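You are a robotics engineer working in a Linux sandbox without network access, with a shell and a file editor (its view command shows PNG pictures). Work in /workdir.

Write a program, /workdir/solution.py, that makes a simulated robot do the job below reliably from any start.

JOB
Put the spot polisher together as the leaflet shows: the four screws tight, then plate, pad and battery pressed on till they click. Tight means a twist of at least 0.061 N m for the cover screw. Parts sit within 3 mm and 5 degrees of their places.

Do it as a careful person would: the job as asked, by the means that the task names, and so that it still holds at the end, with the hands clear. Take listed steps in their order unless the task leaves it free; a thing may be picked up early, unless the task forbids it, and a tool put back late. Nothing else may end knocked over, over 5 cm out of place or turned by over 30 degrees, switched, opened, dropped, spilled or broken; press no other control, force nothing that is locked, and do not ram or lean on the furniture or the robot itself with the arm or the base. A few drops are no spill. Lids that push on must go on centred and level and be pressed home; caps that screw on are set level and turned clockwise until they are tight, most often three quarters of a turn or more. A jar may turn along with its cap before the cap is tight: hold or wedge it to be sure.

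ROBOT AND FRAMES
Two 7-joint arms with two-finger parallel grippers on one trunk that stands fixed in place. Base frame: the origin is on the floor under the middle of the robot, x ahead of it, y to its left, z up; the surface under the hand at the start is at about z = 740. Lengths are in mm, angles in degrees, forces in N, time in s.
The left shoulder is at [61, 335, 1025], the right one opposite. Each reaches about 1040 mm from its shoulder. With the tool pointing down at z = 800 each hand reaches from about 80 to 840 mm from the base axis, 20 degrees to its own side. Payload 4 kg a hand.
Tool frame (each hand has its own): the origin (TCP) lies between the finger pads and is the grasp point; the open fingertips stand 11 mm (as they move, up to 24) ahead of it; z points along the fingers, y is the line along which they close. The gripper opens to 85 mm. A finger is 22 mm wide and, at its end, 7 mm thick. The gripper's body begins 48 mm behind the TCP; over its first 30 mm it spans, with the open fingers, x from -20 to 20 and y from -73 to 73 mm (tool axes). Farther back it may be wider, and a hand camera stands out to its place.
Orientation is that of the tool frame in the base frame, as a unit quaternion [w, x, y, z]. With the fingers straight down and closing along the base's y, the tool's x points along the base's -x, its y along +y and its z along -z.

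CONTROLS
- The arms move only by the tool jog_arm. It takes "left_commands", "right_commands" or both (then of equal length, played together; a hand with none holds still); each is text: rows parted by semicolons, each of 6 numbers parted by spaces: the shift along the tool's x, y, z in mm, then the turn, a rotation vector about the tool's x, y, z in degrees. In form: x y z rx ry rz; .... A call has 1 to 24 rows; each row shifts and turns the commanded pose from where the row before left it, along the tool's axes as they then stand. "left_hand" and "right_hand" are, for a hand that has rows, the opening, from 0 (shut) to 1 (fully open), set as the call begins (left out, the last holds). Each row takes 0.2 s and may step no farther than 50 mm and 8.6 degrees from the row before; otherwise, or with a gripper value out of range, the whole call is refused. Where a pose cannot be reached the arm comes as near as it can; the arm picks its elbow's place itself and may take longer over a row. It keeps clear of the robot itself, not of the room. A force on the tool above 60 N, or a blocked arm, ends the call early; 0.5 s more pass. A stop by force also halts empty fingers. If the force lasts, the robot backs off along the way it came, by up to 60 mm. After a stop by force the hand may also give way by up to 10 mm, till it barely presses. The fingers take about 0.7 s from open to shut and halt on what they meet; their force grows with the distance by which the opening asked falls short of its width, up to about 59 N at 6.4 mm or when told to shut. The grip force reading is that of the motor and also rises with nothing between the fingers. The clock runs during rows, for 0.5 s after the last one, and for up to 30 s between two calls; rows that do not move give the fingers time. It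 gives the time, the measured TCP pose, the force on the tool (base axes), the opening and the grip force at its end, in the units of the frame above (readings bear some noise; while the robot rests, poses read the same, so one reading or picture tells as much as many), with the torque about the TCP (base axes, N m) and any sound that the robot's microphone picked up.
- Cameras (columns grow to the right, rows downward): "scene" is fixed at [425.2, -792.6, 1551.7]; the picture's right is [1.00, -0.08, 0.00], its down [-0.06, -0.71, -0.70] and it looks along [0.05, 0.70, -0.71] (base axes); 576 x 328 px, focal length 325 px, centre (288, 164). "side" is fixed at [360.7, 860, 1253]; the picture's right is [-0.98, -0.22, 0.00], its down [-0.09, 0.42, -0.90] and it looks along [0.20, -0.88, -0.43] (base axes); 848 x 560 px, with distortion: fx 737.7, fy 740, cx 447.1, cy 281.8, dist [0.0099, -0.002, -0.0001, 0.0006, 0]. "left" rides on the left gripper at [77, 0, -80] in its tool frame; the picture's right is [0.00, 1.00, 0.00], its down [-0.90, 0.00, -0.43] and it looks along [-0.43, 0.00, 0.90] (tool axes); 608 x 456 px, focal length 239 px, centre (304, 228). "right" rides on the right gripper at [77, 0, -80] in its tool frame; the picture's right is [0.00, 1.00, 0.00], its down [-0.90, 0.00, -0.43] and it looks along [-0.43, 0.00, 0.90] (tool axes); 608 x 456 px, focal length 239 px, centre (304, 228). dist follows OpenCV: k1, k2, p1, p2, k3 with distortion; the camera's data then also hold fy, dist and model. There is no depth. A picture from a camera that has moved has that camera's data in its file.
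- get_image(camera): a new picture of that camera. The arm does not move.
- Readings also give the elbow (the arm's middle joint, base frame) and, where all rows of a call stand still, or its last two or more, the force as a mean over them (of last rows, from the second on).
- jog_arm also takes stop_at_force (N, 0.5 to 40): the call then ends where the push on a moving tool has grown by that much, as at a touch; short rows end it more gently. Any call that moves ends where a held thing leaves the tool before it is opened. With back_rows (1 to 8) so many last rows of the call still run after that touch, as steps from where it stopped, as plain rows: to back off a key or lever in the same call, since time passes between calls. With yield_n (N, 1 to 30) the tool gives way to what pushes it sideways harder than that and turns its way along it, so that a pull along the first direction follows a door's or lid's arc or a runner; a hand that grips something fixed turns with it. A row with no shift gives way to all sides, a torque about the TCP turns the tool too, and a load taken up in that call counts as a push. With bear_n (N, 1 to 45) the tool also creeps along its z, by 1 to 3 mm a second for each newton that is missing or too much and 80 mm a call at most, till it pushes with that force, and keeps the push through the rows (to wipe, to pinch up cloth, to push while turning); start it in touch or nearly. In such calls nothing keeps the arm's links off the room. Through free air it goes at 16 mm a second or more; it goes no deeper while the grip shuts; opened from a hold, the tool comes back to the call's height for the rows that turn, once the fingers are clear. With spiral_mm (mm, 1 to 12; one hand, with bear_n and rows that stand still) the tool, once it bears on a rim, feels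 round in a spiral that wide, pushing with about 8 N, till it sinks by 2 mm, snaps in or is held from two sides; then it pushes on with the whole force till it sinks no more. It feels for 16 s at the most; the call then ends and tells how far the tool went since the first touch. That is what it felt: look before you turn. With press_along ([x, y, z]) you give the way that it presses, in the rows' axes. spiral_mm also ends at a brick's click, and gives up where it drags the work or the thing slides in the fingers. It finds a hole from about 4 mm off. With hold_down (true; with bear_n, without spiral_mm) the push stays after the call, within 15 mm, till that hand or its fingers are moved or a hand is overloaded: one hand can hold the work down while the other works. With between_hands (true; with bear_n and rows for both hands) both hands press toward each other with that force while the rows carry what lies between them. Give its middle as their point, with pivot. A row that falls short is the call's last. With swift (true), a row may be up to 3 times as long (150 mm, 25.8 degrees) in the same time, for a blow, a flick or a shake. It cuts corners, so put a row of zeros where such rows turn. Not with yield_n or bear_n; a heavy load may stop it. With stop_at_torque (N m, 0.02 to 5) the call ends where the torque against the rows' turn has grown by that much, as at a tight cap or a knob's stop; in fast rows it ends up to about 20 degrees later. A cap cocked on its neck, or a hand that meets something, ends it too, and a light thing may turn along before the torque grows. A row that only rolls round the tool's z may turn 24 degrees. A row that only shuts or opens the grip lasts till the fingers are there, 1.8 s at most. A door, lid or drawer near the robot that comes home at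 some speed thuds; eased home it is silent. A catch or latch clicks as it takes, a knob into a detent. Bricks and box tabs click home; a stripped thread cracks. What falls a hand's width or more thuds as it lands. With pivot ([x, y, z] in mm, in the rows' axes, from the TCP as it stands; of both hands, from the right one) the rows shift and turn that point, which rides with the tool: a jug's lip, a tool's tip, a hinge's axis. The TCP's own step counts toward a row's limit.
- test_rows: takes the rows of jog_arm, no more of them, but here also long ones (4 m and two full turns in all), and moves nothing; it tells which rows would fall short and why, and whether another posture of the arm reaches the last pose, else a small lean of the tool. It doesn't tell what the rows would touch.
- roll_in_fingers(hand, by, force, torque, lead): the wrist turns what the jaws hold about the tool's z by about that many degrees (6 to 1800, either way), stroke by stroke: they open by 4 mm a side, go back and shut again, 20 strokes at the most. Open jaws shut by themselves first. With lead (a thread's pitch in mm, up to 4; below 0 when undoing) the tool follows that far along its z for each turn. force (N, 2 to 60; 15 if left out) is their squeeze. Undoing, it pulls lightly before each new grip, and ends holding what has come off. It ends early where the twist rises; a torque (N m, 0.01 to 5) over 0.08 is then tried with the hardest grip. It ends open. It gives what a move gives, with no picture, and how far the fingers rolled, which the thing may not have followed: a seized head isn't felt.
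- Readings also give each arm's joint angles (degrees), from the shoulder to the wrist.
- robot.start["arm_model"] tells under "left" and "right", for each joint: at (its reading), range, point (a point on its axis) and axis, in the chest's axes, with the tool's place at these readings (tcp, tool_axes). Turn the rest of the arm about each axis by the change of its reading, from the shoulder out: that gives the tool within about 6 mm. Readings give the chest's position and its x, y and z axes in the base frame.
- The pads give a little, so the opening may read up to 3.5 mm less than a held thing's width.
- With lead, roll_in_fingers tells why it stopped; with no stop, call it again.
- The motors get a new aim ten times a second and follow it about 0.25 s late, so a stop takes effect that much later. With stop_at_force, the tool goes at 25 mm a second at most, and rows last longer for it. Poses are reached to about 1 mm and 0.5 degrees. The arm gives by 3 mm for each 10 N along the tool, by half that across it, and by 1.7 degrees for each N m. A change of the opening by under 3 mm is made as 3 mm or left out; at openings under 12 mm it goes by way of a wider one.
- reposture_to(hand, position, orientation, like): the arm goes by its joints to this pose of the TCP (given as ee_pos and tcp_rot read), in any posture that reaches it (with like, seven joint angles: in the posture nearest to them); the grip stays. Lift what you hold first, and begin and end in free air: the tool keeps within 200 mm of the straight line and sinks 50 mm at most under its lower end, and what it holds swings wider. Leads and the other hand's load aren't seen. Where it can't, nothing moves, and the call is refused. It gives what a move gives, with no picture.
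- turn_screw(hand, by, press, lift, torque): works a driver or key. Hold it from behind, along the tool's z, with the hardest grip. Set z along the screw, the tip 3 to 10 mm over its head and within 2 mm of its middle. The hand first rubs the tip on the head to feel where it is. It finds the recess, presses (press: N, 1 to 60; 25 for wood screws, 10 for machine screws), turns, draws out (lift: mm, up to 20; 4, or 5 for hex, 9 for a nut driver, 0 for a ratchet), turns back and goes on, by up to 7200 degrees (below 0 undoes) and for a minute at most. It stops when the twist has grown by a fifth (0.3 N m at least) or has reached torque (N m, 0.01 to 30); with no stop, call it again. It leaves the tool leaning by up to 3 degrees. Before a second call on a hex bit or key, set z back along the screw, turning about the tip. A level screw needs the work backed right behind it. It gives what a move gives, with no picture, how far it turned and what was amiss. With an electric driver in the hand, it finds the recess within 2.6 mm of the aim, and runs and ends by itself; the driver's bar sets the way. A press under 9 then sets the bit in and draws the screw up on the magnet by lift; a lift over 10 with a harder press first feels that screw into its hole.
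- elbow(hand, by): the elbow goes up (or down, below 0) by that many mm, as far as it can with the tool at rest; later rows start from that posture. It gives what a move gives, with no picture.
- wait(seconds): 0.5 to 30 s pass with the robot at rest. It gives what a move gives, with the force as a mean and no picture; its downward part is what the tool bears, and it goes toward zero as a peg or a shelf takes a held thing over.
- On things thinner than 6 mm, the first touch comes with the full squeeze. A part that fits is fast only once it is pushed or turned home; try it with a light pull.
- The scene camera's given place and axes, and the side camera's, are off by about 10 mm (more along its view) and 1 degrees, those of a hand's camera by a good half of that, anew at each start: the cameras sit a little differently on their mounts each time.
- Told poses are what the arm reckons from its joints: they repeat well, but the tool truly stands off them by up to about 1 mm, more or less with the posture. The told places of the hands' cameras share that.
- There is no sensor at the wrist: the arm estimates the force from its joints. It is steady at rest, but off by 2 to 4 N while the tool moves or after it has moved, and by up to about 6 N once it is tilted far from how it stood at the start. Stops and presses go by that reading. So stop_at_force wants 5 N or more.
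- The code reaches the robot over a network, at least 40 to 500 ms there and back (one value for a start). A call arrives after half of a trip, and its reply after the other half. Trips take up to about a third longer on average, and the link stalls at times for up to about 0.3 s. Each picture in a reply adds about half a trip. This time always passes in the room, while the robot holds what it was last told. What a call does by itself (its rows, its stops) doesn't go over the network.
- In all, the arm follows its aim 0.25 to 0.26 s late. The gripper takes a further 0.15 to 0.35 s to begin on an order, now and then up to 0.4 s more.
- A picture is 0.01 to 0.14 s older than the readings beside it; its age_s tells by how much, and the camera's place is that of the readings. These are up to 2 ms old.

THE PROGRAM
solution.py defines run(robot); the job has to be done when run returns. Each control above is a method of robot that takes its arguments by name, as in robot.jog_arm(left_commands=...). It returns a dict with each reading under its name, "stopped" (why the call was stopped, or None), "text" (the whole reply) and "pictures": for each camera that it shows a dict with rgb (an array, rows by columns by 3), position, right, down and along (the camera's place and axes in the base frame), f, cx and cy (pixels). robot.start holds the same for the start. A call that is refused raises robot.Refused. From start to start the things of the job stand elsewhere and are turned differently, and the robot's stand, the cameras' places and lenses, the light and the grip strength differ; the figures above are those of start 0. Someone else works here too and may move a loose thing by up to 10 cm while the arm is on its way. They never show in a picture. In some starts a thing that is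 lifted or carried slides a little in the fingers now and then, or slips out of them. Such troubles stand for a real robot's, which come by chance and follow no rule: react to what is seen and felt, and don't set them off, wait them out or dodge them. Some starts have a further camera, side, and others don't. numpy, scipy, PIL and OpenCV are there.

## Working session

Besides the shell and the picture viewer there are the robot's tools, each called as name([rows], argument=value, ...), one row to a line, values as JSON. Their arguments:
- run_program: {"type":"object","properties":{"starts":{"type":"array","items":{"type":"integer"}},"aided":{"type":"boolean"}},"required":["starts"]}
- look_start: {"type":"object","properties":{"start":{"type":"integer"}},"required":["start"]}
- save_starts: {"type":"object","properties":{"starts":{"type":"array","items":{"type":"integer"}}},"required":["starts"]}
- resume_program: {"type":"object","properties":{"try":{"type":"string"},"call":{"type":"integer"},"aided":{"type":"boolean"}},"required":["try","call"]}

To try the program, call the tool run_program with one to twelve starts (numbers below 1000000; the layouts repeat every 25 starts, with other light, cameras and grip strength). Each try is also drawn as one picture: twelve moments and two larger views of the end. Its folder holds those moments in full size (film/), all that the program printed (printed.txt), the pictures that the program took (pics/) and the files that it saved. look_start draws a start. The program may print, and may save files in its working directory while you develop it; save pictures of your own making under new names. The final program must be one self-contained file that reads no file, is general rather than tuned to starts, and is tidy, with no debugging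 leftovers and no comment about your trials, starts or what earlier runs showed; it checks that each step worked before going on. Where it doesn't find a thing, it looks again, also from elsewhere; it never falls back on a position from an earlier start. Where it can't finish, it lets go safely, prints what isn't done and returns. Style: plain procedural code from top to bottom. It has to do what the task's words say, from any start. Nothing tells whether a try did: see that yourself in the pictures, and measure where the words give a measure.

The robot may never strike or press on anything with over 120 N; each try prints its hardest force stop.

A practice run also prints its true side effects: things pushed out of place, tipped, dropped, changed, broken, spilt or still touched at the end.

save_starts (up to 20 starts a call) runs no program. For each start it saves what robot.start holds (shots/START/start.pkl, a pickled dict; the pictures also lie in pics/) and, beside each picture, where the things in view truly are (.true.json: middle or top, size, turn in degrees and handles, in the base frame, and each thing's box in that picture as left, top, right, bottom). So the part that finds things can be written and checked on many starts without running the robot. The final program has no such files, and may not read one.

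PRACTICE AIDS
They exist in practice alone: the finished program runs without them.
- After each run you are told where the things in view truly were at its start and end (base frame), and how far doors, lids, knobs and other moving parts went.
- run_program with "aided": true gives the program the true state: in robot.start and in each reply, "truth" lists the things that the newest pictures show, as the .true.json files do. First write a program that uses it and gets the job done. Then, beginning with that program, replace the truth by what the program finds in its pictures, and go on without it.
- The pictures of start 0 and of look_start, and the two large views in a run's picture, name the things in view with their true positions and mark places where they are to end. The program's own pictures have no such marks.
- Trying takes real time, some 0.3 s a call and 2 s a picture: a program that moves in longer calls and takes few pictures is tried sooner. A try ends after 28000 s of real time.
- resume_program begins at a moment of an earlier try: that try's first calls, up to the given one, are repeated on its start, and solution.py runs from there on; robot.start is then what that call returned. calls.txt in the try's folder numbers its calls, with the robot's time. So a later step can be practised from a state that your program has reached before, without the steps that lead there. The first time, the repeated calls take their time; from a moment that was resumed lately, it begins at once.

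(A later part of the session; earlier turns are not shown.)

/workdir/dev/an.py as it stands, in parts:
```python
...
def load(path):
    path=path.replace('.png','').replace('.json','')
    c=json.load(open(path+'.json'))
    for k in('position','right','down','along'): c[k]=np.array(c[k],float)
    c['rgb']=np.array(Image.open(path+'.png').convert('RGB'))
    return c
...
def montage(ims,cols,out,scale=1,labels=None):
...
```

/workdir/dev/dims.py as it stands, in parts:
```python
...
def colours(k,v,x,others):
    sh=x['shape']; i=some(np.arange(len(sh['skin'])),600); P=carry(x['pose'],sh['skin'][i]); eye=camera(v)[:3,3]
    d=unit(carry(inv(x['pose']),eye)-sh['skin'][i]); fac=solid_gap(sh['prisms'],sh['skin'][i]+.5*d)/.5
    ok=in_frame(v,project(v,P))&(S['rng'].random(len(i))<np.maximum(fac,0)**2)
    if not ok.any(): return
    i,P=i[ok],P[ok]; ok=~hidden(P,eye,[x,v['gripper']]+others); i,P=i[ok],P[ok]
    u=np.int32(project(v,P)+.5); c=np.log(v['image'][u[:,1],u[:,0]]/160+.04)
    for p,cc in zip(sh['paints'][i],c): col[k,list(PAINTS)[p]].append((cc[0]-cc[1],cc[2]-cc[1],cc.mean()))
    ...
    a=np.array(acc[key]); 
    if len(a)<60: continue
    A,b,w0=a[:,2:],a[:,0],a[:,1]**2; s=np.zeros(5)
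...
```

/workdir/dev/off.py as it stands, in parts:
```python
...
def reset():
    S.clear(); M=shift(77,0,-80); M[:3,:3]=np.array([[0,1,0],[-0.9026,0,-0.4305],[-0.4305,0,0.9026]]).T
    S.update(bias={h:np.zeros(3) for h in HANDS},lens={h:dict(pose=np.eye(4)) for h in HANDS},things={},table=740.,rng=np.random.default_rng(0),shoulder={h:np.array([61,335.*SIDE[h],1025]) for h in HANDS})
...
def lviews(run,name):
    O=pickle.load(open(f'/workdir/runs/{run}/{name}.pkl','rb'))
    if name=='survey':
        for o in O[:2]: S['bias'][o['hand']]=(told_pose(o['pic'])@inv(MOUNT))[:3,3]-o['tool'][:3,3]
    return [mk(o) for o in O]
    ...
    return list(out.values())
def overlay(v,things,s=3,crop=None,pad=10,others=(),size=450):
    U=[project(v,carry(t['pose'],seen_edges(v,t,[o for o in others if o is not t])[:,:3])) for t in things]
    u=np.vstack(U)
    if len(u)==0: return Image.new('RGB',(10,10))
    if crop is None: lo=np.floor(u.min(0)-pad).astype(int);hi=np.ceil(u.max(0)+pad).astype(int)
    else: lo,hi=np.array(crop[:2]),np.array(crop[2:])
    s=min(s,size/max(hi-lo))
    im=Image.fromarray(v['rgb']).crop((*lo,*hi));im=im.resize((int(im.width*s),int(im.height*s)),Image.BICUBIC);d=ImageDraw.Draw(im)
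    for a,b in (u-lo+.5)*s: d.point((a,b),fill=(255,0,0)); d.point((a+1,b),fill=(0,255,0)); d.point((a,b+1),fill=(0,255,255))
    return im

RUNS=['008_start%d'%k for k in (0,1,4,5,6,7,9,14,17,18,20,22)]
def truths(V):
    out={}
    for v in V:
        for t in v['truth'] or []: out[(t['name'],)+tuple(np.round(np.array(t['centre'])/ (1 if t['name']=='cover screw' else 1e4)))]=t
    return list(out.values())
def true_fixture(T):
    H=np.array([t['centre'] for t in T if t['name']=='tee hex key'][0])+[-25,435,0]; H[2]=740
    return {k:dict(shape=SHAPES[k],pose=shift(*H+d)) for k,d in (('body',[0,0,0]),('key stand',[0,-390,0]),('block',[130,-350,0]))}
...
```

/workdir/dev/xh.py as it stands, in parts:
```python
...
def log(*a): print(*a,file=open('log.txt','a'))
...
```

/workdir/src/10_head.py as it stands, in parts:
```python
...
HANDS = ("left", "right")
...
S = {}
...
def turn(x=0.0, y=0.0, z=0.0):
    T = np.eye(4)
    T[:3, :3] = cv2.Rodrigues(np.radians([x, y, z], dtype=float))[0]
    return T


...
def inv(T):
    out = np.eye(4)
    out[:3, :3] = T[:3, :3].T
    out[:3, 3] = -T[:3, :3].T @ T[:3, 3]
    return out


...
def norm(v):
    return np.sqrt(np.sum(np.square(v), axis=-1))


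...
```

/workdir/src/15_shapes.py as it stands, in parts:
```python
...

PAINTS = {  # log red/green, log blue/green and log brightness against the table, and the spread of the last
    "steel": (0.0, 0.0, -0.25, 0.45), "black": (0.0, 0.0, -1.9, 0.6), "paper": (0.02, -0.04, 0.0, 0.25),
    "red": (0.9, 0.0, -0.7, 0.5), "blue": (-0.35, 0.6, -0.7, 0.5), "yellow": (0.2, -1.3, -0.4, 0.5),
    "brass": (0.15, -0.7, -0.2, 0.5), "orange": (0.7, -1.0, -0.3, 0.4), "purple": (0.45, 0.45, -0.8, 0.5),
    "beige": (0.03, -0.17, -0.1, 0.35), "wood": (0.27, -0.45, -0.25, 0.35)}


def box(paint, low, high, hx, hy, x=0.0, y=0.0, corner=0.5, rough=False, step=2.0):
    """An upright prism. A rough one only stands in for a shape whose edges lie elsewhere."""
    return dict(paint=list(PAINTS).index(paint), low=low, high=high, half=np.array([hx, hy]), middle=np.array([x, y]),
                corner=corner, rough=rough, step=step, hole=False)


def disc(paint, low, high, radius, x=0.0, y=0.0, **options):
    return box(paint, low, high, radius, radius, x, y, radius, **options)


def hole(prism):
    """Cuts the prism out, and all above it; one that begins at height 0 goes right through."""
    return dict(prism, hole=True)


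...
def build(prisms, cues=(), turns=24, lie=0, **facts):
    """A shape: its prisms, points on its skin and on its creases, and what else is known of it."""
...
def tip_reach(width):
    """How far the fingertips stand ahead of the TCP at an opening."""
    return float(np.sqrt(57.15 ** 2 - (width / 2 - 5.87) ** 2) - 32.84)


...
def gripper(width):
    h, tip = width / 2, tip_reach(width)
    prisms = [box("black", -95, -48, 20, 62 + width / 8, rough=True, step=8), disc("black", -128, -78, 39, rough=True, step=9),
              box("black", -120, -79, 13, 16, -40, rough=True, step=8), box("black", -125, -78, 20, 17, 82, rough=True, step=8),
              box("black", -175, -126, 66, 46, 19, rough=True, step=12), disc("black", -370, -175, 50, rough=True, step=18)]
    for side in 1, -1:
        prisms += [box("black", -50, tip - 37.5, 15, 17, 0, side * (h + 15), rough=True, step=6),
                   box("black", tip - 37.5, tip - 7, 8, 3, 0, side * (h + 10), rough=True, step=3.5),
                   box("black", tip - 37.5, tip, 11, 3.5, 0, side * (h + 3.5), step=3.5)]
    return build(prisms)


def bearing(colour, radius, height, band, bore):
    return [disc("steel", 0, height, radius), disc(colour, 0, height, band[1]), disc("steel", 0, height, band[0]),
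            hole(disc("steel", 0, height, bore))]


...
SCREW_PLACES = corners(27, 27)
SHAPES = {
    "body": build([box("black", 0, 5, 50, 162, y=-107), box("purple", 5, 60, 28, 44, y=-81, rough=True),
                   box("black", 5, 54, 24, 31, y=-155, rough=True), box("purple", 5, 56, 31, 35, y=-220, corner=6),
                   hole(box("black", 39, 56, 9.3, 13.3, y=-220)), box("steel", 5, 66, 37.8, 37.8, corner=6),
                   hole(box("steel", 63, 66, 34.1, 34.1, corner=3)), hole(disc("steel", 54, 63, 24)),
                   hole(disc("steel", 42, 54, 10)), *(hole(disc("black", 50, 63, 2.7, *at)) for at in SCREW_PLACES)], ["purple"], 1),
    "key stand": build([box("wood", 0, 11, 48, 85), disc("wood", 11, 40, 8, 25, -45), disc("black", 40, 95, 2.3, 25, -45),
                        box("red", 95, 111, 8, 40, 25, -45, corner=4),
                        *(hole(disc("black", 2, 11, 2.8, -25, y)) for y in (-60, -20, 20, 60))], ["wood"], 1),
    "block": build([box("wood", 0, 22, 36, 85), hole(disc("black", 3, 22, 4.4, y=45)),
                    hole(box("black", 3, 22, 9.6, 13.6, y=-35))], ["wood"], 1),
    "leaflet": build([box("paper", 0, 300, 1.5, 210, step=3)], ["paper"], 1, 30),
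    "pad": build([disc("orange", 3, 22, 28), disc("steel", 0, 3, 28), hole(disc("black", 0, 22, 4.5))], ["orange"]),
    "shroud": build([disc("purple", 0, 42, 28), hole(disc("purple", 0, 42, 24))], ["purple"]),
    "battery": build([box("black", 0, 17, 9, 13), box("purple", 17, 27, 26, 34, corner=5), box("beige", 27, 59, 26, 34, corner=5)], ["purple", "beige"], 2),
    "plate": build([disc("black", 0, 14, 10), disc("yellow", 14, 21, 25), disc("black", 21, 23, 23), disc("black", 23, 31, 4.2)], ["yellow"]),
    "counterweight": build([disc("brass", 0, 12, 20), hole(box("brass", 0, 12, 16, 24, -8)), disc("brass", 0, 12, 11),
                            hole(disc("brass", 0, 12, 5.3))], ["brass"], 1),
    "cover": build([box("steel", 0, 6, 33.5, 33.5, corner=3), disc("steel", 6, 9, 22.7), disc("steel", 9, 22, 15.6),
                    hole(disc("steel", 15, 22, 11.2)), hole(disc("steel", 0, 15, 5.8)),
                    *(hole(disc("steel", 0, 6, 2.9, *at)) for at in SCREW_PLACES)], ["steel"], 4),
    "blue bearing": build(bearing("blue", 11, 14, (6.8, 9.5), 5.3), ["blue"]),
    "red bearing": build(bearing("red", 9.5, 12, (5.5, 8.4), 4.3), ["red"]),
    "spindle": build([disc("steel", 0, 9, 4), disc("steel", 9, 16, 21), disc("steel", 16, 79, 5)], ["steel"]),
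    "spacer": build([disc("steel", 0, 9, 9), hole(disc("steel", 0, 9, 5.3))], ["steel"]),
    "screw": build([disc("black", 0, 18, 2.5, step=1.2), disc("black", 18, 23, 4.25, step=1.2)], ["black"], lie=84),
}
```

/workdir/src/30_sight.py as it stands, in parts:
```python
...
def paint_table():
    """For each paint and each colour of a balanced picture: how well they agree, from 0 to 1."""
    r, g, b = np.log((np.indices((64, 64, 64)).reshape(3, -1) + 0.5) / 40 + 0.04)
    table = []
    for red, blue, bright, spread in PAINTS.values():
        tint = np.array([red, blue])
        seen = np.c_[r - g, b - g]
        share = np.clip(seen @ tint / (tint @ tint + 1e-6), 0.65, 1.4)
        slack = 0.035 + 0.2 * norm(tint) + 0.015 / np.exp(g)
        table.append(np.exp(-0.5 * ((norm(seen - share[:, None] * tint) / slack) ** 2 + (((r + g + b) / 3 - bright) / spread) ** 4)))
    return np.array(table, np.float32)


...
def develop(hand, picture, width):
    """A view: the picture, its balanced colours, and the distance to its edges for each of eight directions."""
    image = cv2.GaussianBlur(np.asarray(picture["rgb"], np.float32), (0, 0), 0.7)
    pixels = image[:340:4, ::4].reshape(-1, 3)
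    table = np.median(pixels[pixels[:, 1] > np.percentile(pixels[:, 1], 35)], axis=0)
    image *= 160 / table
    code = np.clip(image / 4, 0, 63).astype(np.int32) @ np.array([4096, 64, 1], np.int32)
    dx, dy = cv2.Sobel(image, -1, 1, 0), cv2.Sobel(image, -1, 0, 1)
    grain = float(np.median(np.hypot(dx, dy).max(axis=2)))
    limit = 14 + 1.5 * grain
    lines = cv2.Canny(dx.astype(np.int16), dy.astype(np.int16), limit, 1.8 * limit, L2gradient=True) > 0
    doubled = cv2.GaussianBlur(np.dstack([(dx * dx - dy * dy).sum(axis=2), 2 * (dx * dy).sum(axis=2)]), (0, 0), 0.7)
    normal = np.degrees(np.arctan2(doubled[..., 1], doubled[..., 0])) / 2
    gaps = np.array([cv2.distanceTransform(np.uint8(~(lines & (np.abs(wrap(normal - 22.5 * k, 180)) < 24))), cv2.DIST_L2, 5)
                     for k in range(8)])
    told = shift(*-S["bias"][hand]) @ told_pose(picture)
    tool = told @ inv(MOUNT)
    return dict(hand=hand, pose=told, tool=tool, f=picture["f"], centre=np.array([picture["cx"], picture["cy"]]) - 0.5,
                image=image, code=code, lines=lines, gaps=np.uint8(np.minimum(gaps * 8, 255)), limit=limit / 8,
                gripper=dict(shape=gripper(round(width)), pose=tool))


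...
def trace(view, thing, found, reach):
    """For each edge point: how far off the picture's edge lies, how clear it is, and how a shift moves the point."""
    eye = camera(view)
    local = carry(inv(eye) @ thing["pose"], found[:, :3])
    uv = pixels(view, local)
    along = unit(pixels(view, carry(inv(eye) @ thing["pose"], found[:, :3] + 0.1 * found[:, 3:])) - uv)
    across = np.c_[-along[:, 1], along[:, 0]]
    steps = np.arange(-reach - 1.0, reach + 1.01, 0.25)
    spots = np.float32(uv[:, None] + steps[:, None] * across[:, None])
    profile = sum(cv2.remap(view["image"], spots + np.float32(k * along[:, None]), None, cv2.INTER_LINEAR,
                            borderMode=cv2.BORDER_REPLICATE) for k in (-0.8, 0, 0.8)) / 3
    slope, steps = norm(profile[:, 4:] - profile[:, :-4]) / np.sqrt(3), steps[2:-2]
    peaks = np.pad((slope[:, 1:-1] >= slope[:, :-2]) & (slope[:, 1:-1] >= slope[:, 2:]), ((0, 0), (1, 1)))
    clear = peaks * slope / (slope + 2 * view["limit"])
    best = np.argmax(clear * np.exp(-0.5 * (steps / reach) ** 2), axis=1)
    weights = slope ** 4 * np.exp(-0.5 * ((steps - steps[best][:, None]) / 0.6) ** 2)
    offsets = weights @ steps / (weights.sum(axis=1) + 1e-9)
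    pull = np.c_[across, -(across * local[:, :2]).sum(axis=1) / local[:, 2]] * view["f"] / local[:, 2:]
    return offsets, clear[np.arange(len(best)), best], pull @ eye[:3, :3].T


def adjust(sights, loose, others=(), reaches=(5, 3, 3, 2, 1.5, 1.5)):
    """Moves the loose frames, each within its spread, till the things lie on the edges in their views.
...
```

View /workdir/tmp/a.png

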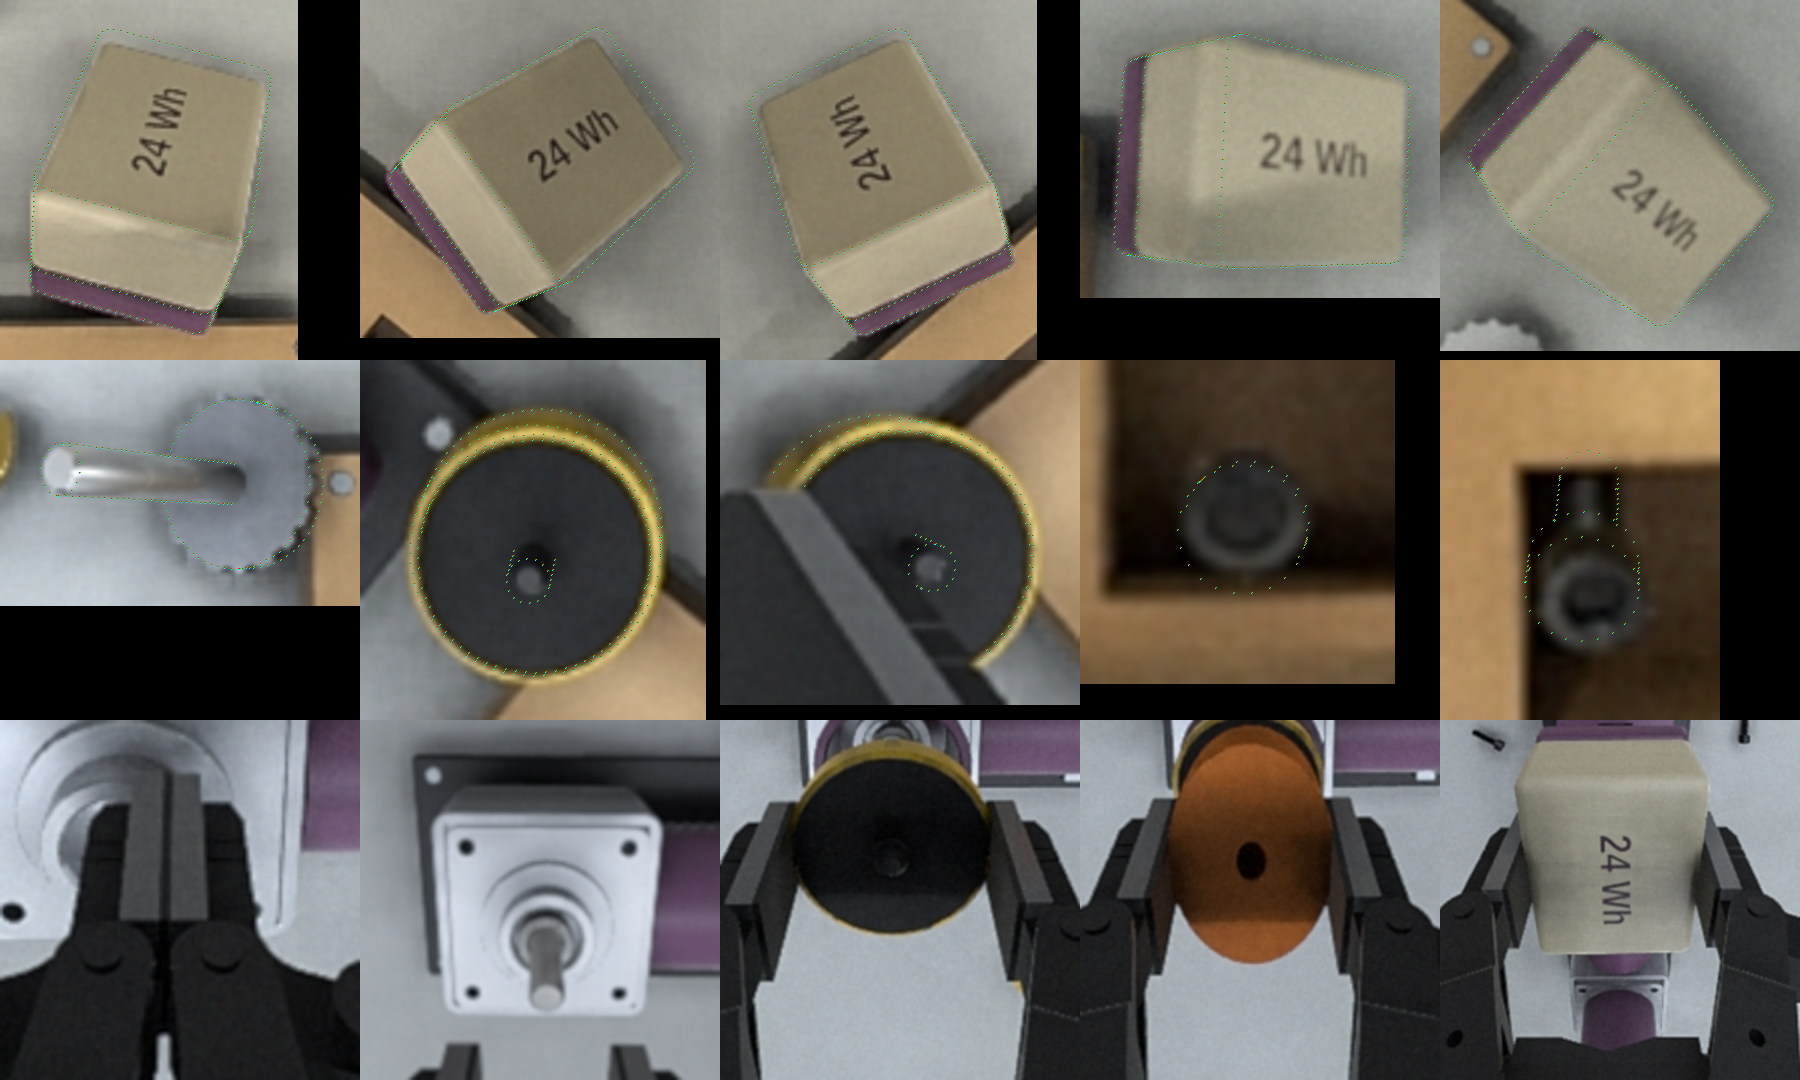

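```bash
cd /workdir && python3 - <<'E'
s=open('src/15_shapes.py').read()
a=s.index('PAINTS = {'); b=s.index('def box(')
s=s[:a]+'''PAINTS = {  # log red/green, log blue/green and log brightness against the table, and the spread of the last
    "steel": (0.0, 0.01, -0.3, 0.7), "black": (0.0, 0.0, -1.6, 0.95), "paper": (0.02, -0.04, 0.0, 0.3),
    "red": (0.42, 0.02, -0.5, 0.6), "blue": (-0.06, 0.33, -0.4, 0.6), "yellow": (0.15, -0.65, -0.5, 0.55),
    "brass": (0.16, -0.5, -0.45, 0.55), "orange": (0.53, -0.7, -0.55, 0.45), "purple": (0.25, 0.21, -0.85, 0.7),
    "beige": (0.05, -0.12, -0.2, 0.4), "wood": (0.2, -0.31, -0.4, 0.4)}


'''+s[b:]
a=s.index('SHAPES = {')
s=s[:a]+'''SHAPES = {
    "body": build([box("black", 0, 4, 50, 162, y=-107, corner=3), box("purple", 4, 62, 28, 44, y=-81, rough=True),
                   box("black", 4, 56, 24, 31, y=-155, rough=True), box("purple", 8, 56, 31, 35, y=-220, corner=6),
                   hole(box("black", 38, 56, 9.3, 13.3, y=-220)), box("steel", 8, 66, 38, 38, corner=6),
                   hole(box("steel", 63, 66, 34.4, 34.4, corner=3)), hole(disc("steel", 51, 63, 24)),
                   hole(disc("steel", 42, 51, 9.8)), *(hole(disc("black", 45, 63, 2.6, *at)) for at in SCREW_PLACES)],
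                  ["purple"], turns=1),
    "key stand": build([box("wood", 0, 11, 48, 85, corner=3), disc("wood", 11, 40, 8, 25, -45), disc("black", 40, 95, 2.2, 25, -45),
                        box("red", 95, 110, 7.5, 39.5, 25, -45, corner=4),
                        *(hole(disc("black", 0, 11, 2.7, -25, y)) for y in (-60, -20, 20, 60))], ["wood"], turns=1),
    "block": build([box("wood", 0, 22, 36, 85, corner=3), hole(disc("black", 3, 22, 4.3, y=45)),
                    hole(box("black", 3, 22, 9.6, 13.6, y=-35))], ["wood"], turns=1),
    "leaflet": build([box("paper", 0, 300, 1.5, 210, step=3)], ["paper"], turns=1, lie=30),
    "pad": build([disc("steel", 0, 4, 27.7), disc("orange", 4, 21.6, 27.9), hole(disc("black", 0, 21.6, 4.4))], ["orange"]),
    "shroud": build([disc("purple", 0, 42, 27.9), hole(disc("purple", 0, 42, 24))], ["purple"]),
    "battery": build([box("black", 0, 17, 9, 13), box("purple", 17, 27, 26, 34, corner=5),
                      box("beige", 27, 43, 25.5, 33.5, corner=5, rough=True), box("beige", 43, 58.5, 24.5, 32.5, corner=5, rough=True),
                      box("beige", 58.3, 58.6, 24.6, 32.6, corner=4)], ["purple", "beige"], turns=2),
    "plate": build([disc("black", 0, 14, 10), disc("yellow", 14, 22.5, 24.8), disc("black", 22.5, 23.5, 23), disc("black", 23.5, 31, 3)],
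                   ["yellow"]),
    "counterweight": build([disc("brass", 0, 11.8, 19.8), hole(box("brass", 0, 11.8, 16, 24, -8)), disc("brass", 0, 11.8, 10.8),
                            hole(disc("brass", 0, 11.8, 5.4))], ["brass"], turns=1),
    "cover": build([box("steel", 0, 6, 33.5, 33.5, corner=3), disc("steel", 6, 9, 23.2), disc("steel", 9, 21.5, 15.6),
                    hole(disc("steel", 15, 21.5, 11.4)), hole(disc("steel", 0, 15, 5.7)),
                    *(hole(disc("steel", 0, 6, 2.7, *at)) for at in SCREW_PLACES)], ["steel"], turns=4),
    "blue bearing": build(bearing("blue", 10.9, 13.8, (6.6, 9.5), 5.2), ["blue"]),
    "red bearing": build(bearing("red", 9.4, 11.8, (5.5, 8.3), 4.2), ["red"]),
    "spindle": build([disc("steel", 0, 9, 3.9), disc("steel", 9, 16, 21.4), disc("steel", 16, 79, 4.9)], ["steel"]),
    "spacer": build([disc("steel", 0, 9, 8.9), hole(disc("steel", 0, 9, 5.2))], ["steel"]),
    "screw": build([disc("black", 0, 18, 2.4, step=1.2), disc("black", 18, 23, 4.1, step=1.2)], ["black"], lie=84),
}
'''
open('src/15_shapes.py','w').write(s)
s=open('src/30_sight.py').read()
s=s.replace('''    image = cv2.GaussianBlur(np.asarray(picture["rgb"], np.float32), (0, 0), 0.7)
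    pixels = image[:340:4, ::4].reshape(-1, 3)
    table = np.median(pixels[pixels[:, 1] > np.percentile(pixels[:, 1], 35)], axis=0)
    image *= 160 / table
''','''    light = cv2.GaussianBlur(np.asarray(picture["rgb"], np.float32) ** 2, (0, 0), 0.7)
    samples = light[:340:4, ::4].reshape(-1, 3)
    light *= 160 ** 2 / np.median(samples[samples[:, 1] > np.percentile(samples[:, 1], 35)], axis=0)
    image = np.sqrt(light)
''').replace('image=image, code','light=light, code').replace('cv2.remap(view["image"]','cv2.remap(view["light"]')
s=s.replace('''    slope, steps = norm(profile[:, 4:] - profile[:, :-4]) / np.sqrt(3), steps[2:-2]
    peaks = np.pad((slope[:, 1:-1] >= slope[:, :-2]) & (slope[:, 1:-1] >= slope[:, 2:]), ((0, 0), (1, 1)))
    clear = peaks * slope / (slope + 2 * view["limit"])
''','''    slope, contrast = (norm(p[:, 4:] - p[:, :-4]) / np.sqrt(3) for p in (profile, np.sqrt(profile)))
    steps = steps[2:-2]
    peaks = np.pad((slope[:, 1:-1] >= slope[:, :-2]) & (slope[:, 1:-1] >= slope[:, 2:]), ((0, 0), (1, 1)))
    clear = peaks * contrast / (contrast + 2 * view["limit"])
''').replace('weights = slope ** 4 *','weights = (slope / 1000) ** 4 *').replace('(weights.sum(axis=1) + 1e-9)','(weights.sum(axis=1) + 1e-20)')
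s=s.replace('slack = 0.035 + 0.2 * norm(tint) + 0.015 / np.exp(g)','slack = 0.025 + 0.11 * norm(tint) + 0.01 / np.exp(g)').replace('1e-6), 0.65, 1.4)','1e-6), 0.6, 3 if red > 0.4 else 1.6)')
open('src/30_sight.py','w').write(s)
s=open('dev/dims.py').read().replace("np.log(v['image'][u[:,1],u[:,0]]/160+.04)","np.log(v['light'][u[:,1],u[:,0]]**.5/160+.04)").replace("if len(a)<60: continue","if len(a)<500: continue")
open('dev/dims.py','w').write(s)
E
python3 tmp/t3.py | grep -v ^008; python3 dev/dims.py battery,grip,screw,plate,spindle,body,cover 1 | grep -v "^cover [678]\|^body 1[012]"
```

```text
[[  0.    -0.9   -0.43  77.  ]
 [  1.     0.     0.     0.  ]
 [  0.    -0.43   0.9  -80.  ]
 [  0.     0.     0.     1.  ]]
   battery [1.1  0.3  0.07] tilt 38 true 37 [0.82 0.88]
   spindle [-0.22 -0.27  0.01] tilt 36 true 36 [0.76 0.67]
   spindle [-0.63 -0.14 -0.13] tilt 106 true 105 [0.71 0.62]
   screw [-1.65 -1.17 -0.76] tilt 84 true 83 [0.64 0.44]
   spindle [ 0.22 -0.23  0.08] tilt 28 true 29 [0.75 0.59]
   battery [ 1.75 -0.67  2.41] tilt 0 true 7 [0.71 0.83]
   battery [0.04 0.89 1.06] tilt 36 true 37 [0.76 0.82]
   spindle [ 0.86 -0.14  0.04] tilt 106 true 105 [0.81 0.58]
   battery [-0.05  0.44  0.88] tilt 32 true 35 [0.72 0.81]
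battery 1 17.0 [26.0, 34.0] n 3875 ok 0.37 +x-x+y-y [-0.93 -0.67 -0.4  -1.25] dz 0.03
battery 1 27.0 [26.0, 34.0] n 3881 ok 0.41 +x-x+y-y [-0.37 -0.33  0.08 -0.81] dz 3.32
battery 1 side [26.0, 34.0] n 940 ok 0.54 +x-x+y-y [ 0.14 -0.09  0.13  0.28] dz 0.00
battery 4 58.3 [24.6, 32.6] n 6353 ok 0.49 +x-x+y-y [0.22 0.25 0.31 0.27] dz -0.46
battery 4 58.6 [24.6, 32.6] n 6345 ok 0.49 +x-x+y-y [0.21 0.24 0.28 0.25] dz -0.73
body 0 0.0 [50.0, 162.0] n 7257 ok 0.74 +x-x+y-y [ 0.4  -0.12 -0.2  -1.07] dz 1.52
body 0 4.0 [50.0, 162.0] n 10046 ok 0.74 +x-x+y-y [ 0.67  0.13  0.64 -0.05] dz -0.66
body 3 56.0 [31.0, 35.0] n 3461 ok 0.84 +x-x+y-y [-0.15 -0.02 -0.1  -0.07] dz -0.04
body 3 8.0 [31.0, 35.0] n 1901 ok 0.72 +x-x+y-y [ 0.04  0.05 -0.13  0.12] dz 0.90
body 3 side [31.0, 35.0] n 1404 ok 0.73 +x-x+y-y [ 0.07  0.05 -0.06  0.11] dz 0.00
body 4 56.0 [9.3, 13.3] n 1206 ok 0.92 +x-x+y-y [0.12 0.14 0.13 0.11] dz -0.06
body 5 66.0 [38.0, 38.0] n 3268 ok 0.78 +x-x+y-y [-0.19 -0.01 -0.14  0.01] dz -0.16
body 5 8.0 [38.0, 38.0] n 1595 ok 0.81 +x-x+y-y [-0.03  0.02 -0.15 -0.13] dz 0.57
body 5 side [38.0, 38.0] n 1342 ok 0.73 +x-x+y-y [ 0.02 -0.1  -0.08 -0.16] dz 0.00
body 6 63.0 [34.4, 34.4] n 1694 ok 0.53 +x-x+y-y [0.6  0.09 0.7  0.42] dz -0.59
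body 6 66.0 [34.4, 34.4] n 3044 ok 0.52 +x-x+y-y [0.13 0.14 0.14 0.22] dz -0.45
body 7 51.0 [24.0, 24.0] n 821 ok 0.51 dr -0.29 dz -1.79
body 7 63.0 [24.0, 24.0] n 1729 ok 0.76 dr 0.09 dz -0.22
body 8 51.0 [9.8, 9.8] n 728 ok 0.73 dr 0.07 dz -2.01
cover 0 0.0 [33.5, 33.5] n 4266 ok 0.54 +x-x+y-y [-0.9  -0.63 -0.91 -0.66] dz -0.99
cover 0 6.0 [33.5, 33.5] n 8611 ok 0.67 +x-x+y-y [-0.03 -0.07 -0.09 -0.01] dz -0.03
cover 0 side [33.5, 33.5] n 653 ok 0.53 +x-x+y-y [-0.92 -0.83 -0.88 -0.95] dz 0.00
cover 1 9.0 [23.2, 23.2] n 4047 ok 0.41 dr 0.48 dz -0.85
cover 2 21.5 [15.6, 15.6] n 3103 ok 0.46 dr -0.33 dz -0.67
cover 2 side [15.6, 15.6] n 1043 ok 0.42 dr -0.35 dz -0.00
cover 3 15.0 [11.4, 11.4] n 1085 ok 0.38 dr 1.00 dz -0.33
cover 3 21.5 [11.4, 11.4] n 2258 ok 0.57 dr 0.36 dz -0.30
cover 4 15.0 [5.7, 5.7] n 1012 ok 0.68 dr -0.03 dz -0.48
cover 5 6.0 [2.7, 2.7] n 1065 ok 0.80 dr -0.05 dz 0.15
grip 11 11.0 [11.0, 3.5] n 1196 ok 0.24 +x-x+y-y [-0.39  0.   -0.44  0.13] dz 0.17
grip 11 side [11.0, 3.5] n 3212 ok 0.27 +x-x+y-y [-0.72  0.   -0.15  0.09] dz 0.00
grip 8 11.0 [11.0, 3.5] n 1305 ok 0.20 +x-x+y-y [-0.51 -0.38  0.    0.09] dz -0.62
grip 8 side [11.0, 3.5] n 3212 ok 0.27 +x-x+y-y [ 0.4   0.    0.11 -0.11] dz -0.00
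plate 1 14.0 [24.8, 24.8] n 3134 ok 0.59 dr -0.27 dz -0.57
plate 1 22.5 [24.8, 24.8] n 5975 ok 0.63 dr -1.49 dz 1.17
plate 1 side [24.8, 24.8] n 936 ok 0.15 dr -0.47 dz 0.00
plate 2 22.5 [23.0, 23.0] n 4740 ok 0.87 dr 0.16 dz 1.19
plate 2 23.5 [23.0, 23.0] n 5589 ok 0.86 dr 0.19 dz 0.33
plate 3 31.0 [3.0, 3.0] n 1265 ok 0.55 dr -0.93 dz 0.00
plate 3 side [3.0, 3.0] n 786 ok 0.28 dr -0.63 dz -0.00
screw 0 0.0 [2.4, 2.4] n 3613 ok 0.67 dr -0.57 dz 0.23
screw 0 side [2.4, 2.4] n 9210 ok 0.87 dr -0.02 dz -0.00
screw 1 18.0 [4.1, 4.1] n 4506 ok 0.58 dr -0.12 dz 0.13
screw 1 23.0 [4.1, 4.1] n 5483 ok 0.63 dr -0.36 dz -0.22
screw 1 side [4.1, 4.1] n 3631 ok 0.87 dr -0.19 dz 0.00
spindle 1 16.0 [21.4, 21.4] n 4165 ok 0.56 dr 0.25 dz 0.11
spindle 1 9.0 [21.4, 21.4] n 2742 ok 0.47 dr 0.05 dz 0.71
spindle 1 side [21.4, 21.4] n 701 ok 0.68 dr 0.54 dz 0.00
spindle 2 79.0 [4.9, 4.9] n 782 ok 0.50 dr -0.90 dz 0.21
spindle 2 side [4.9, 4.9] n 3845 ok 0.64 dr -0.07 dz 0.00
```

```bash
cd /workdir && python3 - <<'E'
s=open('src/15_shapes.py').read()
s=s.replace('hole(disc("steel", 51, 63, 24))','hole(disc("steel", 49, 63, 24))').replace('hole(disc("steel", 42, 51, 9.8))','hole(disc("steel", 42, 49, 9.8))')
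s=s.replace('box("purple", 17, 27, 26, 34, corner=5)','box("purple", 17, 29, 26, 34, corner=3)').replace('box("beige", 27, 43, 25.5, 33.5','box("beige", 29, 43, 25.7, 33.7').replace('box("beige", 43, 58.5, 24.5, 32.5','box("beige", 43, 58, 24.7, 32.7').replace('box("beige", 58.3, 58.6, 24.6, 32.6, corner=4)','box("beige", 57.9, 58.1, 24.9, 32.9, corner=3)')
s=s.replace('disc("yellow", 14, 22.5, 24.8), disc("black", 22.5, 23.5, 23), disc("black", 23.5, 31, 3)','disc("yellow", 13.5, 22.5, 24.7), disc("black", 22.5, 23.7, 23.1), disc("black", 23.7, 31, 2.7)').replace('disc("black", 0, 14, 10)','disc("black", 0, 13.5, 10)')
s=s.replace('disc("steel", 6, 9, 23.2), disc("steel", 9, 21.5, 15.6)','disc("steel", 6, 8.5, 23.5), disc("steel", 8.5, 21.3, 15.4)').replace('hole(disc("steel", 15, 21.5, 11.4))','hole(disc("steel", 15, 21.3, 11.6))')
open('src/15_shapes.py','w').write(s)
E
cat > tmp/t5.py <<'E'
exec(open('/workdir/dev/off.py').read())
fit=pickle.load(open('tmp/fit.pkl','rb')); ims=[]; D=[]
for run in RUNS:
    reset(); V=lviews(run,'survey'); T=truths(V); F=true_fixture(T); th=list(F.values())
    for h in HANDS: S['lens'][h]['pose']=fit[run]['lens'][h]
    for v,p in zip(V,fit[run]['views']): v['pose']=p; v['tool']=v['gripper']['pose']=p@inv(MOUNT)
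    for h in HANDS:
        d=[]
        for v in V:
            if v['hand']!=h: continue
            g=v['gripper']; adjust([(v,g)],[(g,[2,2,2,.01,.01,.01])],(),(4,3,2,1.5,1.5))
            d.append((inv(v['tool'])@g['pose'])[:3,3])
        print(run,h,np.median(d,0),np.std(d,0)); D.append(np.median(d,0))
    if len(ims)<6: ims+=[overlay(V[3],[V[3]['gripper']],5,(130,250,250,370),size=600),overlay(V[9],[V[9]['gripper']],5,(360,250,480,370),size=600)]
print(np.mean(D,0),np.std(D,0))
montage(ims,3,'tmp/a.png')
E
python3 tmp/t5.py
```

```text
008_start0 left [-0.16 -0.04 -0.19] [0.01 0.01 0.02]
008_start0 right [0.93 0.46 0.17] [0.01 0.01 0.02]
008_start1 left [ 0.26  0.01 -0.61] [0.01 0.01 0.01]
008_start1 right [ 0.65 -0.59 -0.71] [0.02 0.03 0.05]
008_start4 left [-0.93 -0.66  0.82] [0.01 0.01 0.04]
008_start4 right [ 0.13 -0.79 -0.55] [0.02 0.03 0.16]
008_start5 left [-0.24 -0.63  0.4 ] [0.01 0.01 0.05]
008_start5 right [-0.02  0.13 -0.58] [0.02 0.03 0.01]
008_start6 left [-1.4  -0.58 -1.01] [0.32 0.23 0.47]
008_start6 right [ 2.78  0.35 -0.69] [1.66 0.81 1.52]
008_start7 left [-0.06 -0.36 -0.38] [0.01 0.01 0.14]
008_start7 right [ 0.78 -0.19 -0.86] [0.02 0.02 0.04]
008_start9 left [-0.89  0.35 -0.38] [0.02 0.03 0.05]
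008_start9 right [-0.08 -1.13 -0.74] [0.02 0.04 0.06]
008_start14 left [-0.2   0.43 -0.92] [0.02 0.01 0.06]
008_start14 right [ 0.18  0.29 -0.48] [0.01 0.03 0.04]
008_start17 left [ 0.33 -0.02 -1.01] [0.02 0.01 0.03]
008_start17 right [ 0.12 -0.21 -0.56] [0.02 0.02 0.04]
008_start18 left [ 0.42 -0.52 -1.07] [0.02 0.01 0.07]
008_start18 right [-1.31 -1.26 -0.43] [0.02 0.04 0.08]
008_start20 left [ 0.12  0.14 -0.13] [0.03 0.01 0.09]
008_start20 right [ 0.94  0.03 -1.16] [0.01 0.01 0.04]
008_start22 left [ 0.14  0.55 -0.47] [0.01 0.03 0.06]
008_start22 right [ 0.31 -0.37 -0.06] [0.02 0.07 0.12]
[ 0.12 -0.19 -0.48] [0.82 0.49 0.47]
```

View /workdir/tmp/a.png

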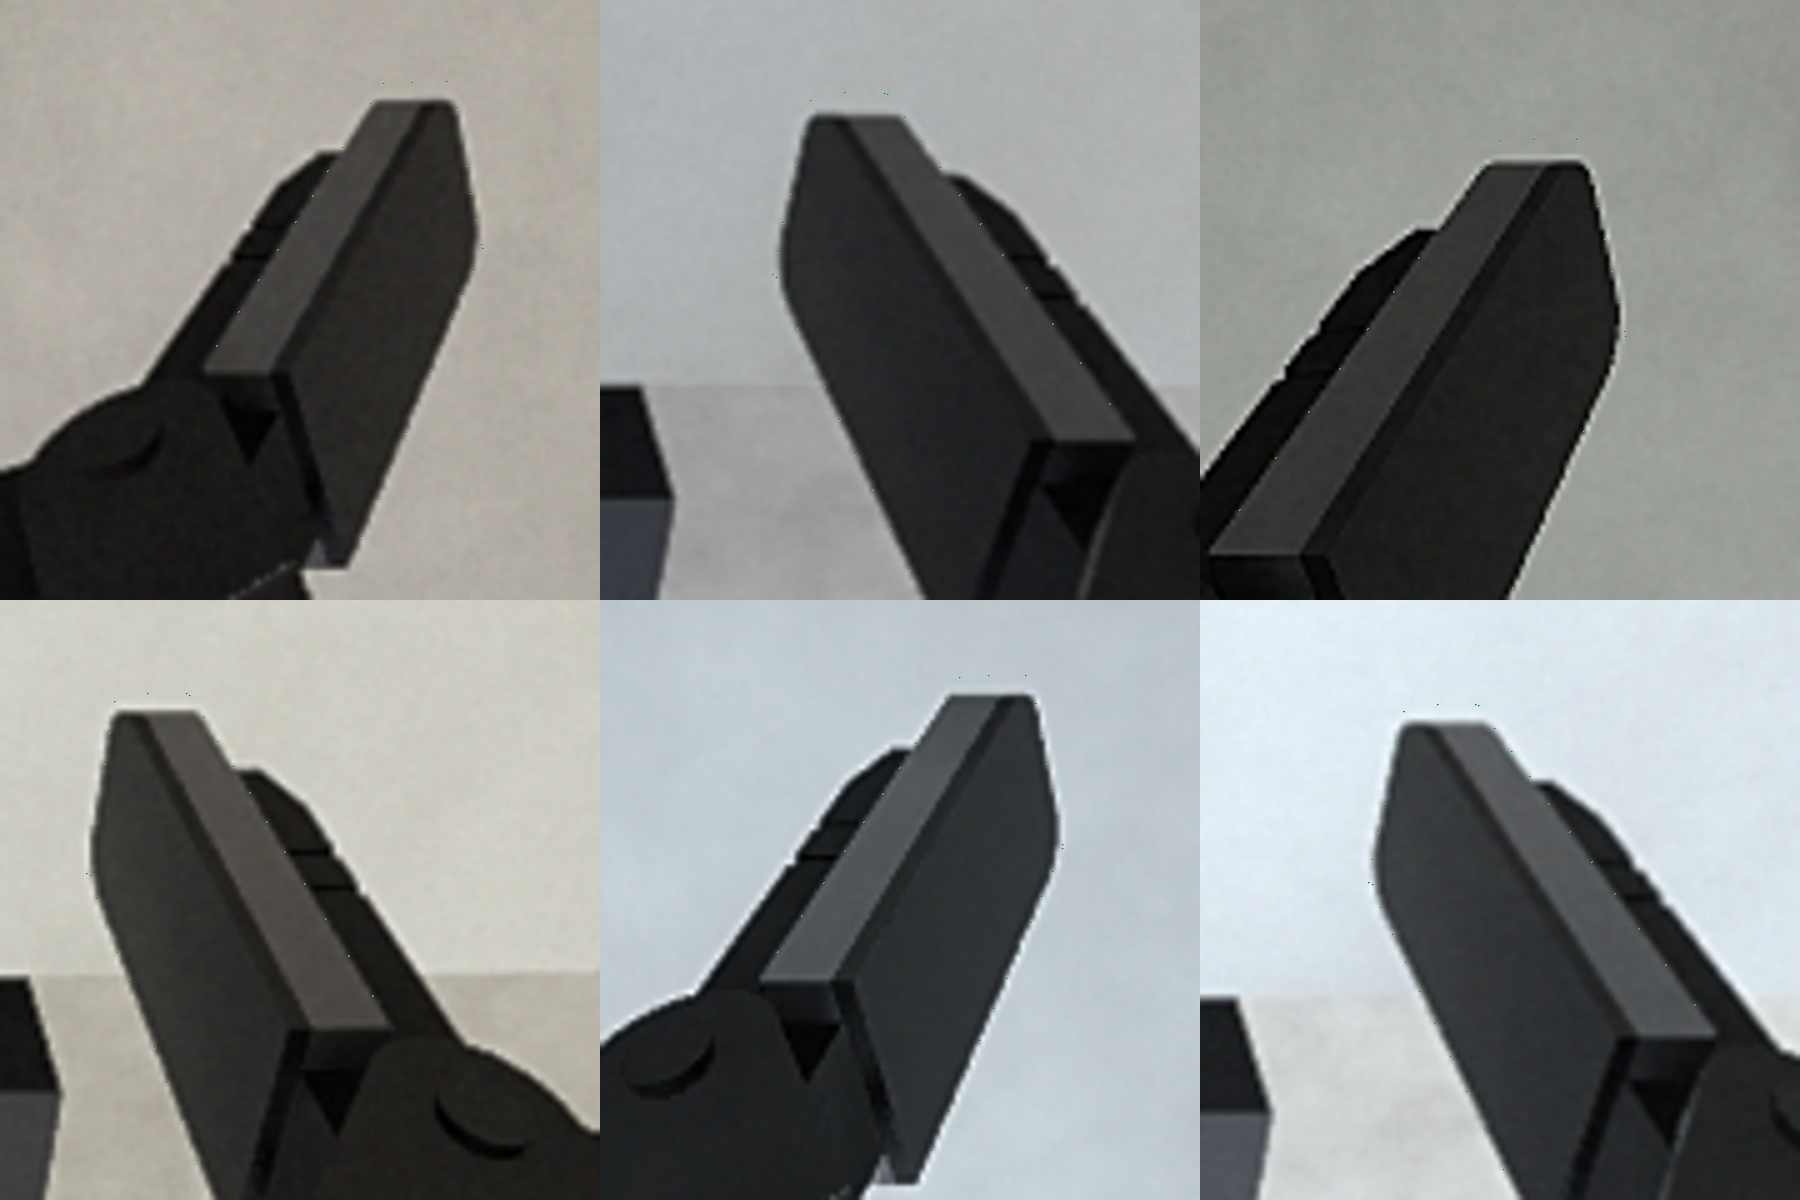

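```bash
cd /workdir && python3 - <<'E'
s=open('src/15_shapes.py').read()
s=s.replace('side * (h + 3.5), step=3.5)]\n    return build(prisms)\n','''side * (h + 3.5), rough=True, step=3.5)]
    return build(prisms)


def fingers(tool, width):
    """The two finger pads as the camera sees them, with their rounded ends."""
    pads = [box("black", z, z + 7, 11, 18.75, 0, tip_reach(width) - 18.75, corner=3, step=1.5) for z in (width / 2, -width / 2 - 7)]
    return dict(shape=build(pads), pose=tool @ turn(x=90))
''')
open('src/15_shapes.py','w').write(s)
s=open('tmp/t5.py').read()
s=s.replace("g=v['gripper']; adjust([(v,g)],[(g,[2,2,2,.01,.01,.01])],(),(4,3,2,1.5,1.5))","g=v['fing']=fingers(v['tool'],85.1); v['gripper']=dict(shape=SHAPES['screw'],pose=np.eye(4)); adjust([(v,g)],[(g,[2,2,2,.01,.01,.01])],(),(5,4,3,2,1.5,1.5))").replace("[V[3]['gripper']]","[V[3]['fing']]").replace("[V[9]['gripper']]","[V[9]['fing']]").replace("print(run,h,np.median(d,0),np.std(d,0)); ","").replace("<6","<3").replace("size=600","size=450").replace("montage(ims,3","montage(ims,4")
s=s.replace("print(np.mean(D,0),np.std(D,0))","print(np.mean(D,0),np.median(D,0),np.std(D,0))")
open('tmp/t5.py','w').write(s)
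E
python3 tmp/t5.py
```

```text
Traceback (most recent call last):
  File "/workdir/tmp/t5.py", line 4, in <module>
    reset(); V=lviews(run,'survey'); T=truths(V); F=true_fixture(T); th=list(F.values())
               ~~~~~~^^^^^^^^^^^^^^
  File "<string>", line 19, in lviews
  File "<string>", line 14, in mk
  File "/workdir/src/30_sight.py", line 47, in develop
    gripper=dict(shape=gripper(round(width)), pose=tool))
                       ~~~~~~~^^^^^^^^^^^^^^
  File "/workdir/src/15_shapes.py", line 161, in gripper
    return build(prisms)
  File "/workdir/src/15_shapes.py", line 92, in build
    skin, creases = np.vstack(skin), np.vstack(creases)
                                     ~~~~~~~~~^^^^^^^^^
ValueError: need at least one array to concatenate
```

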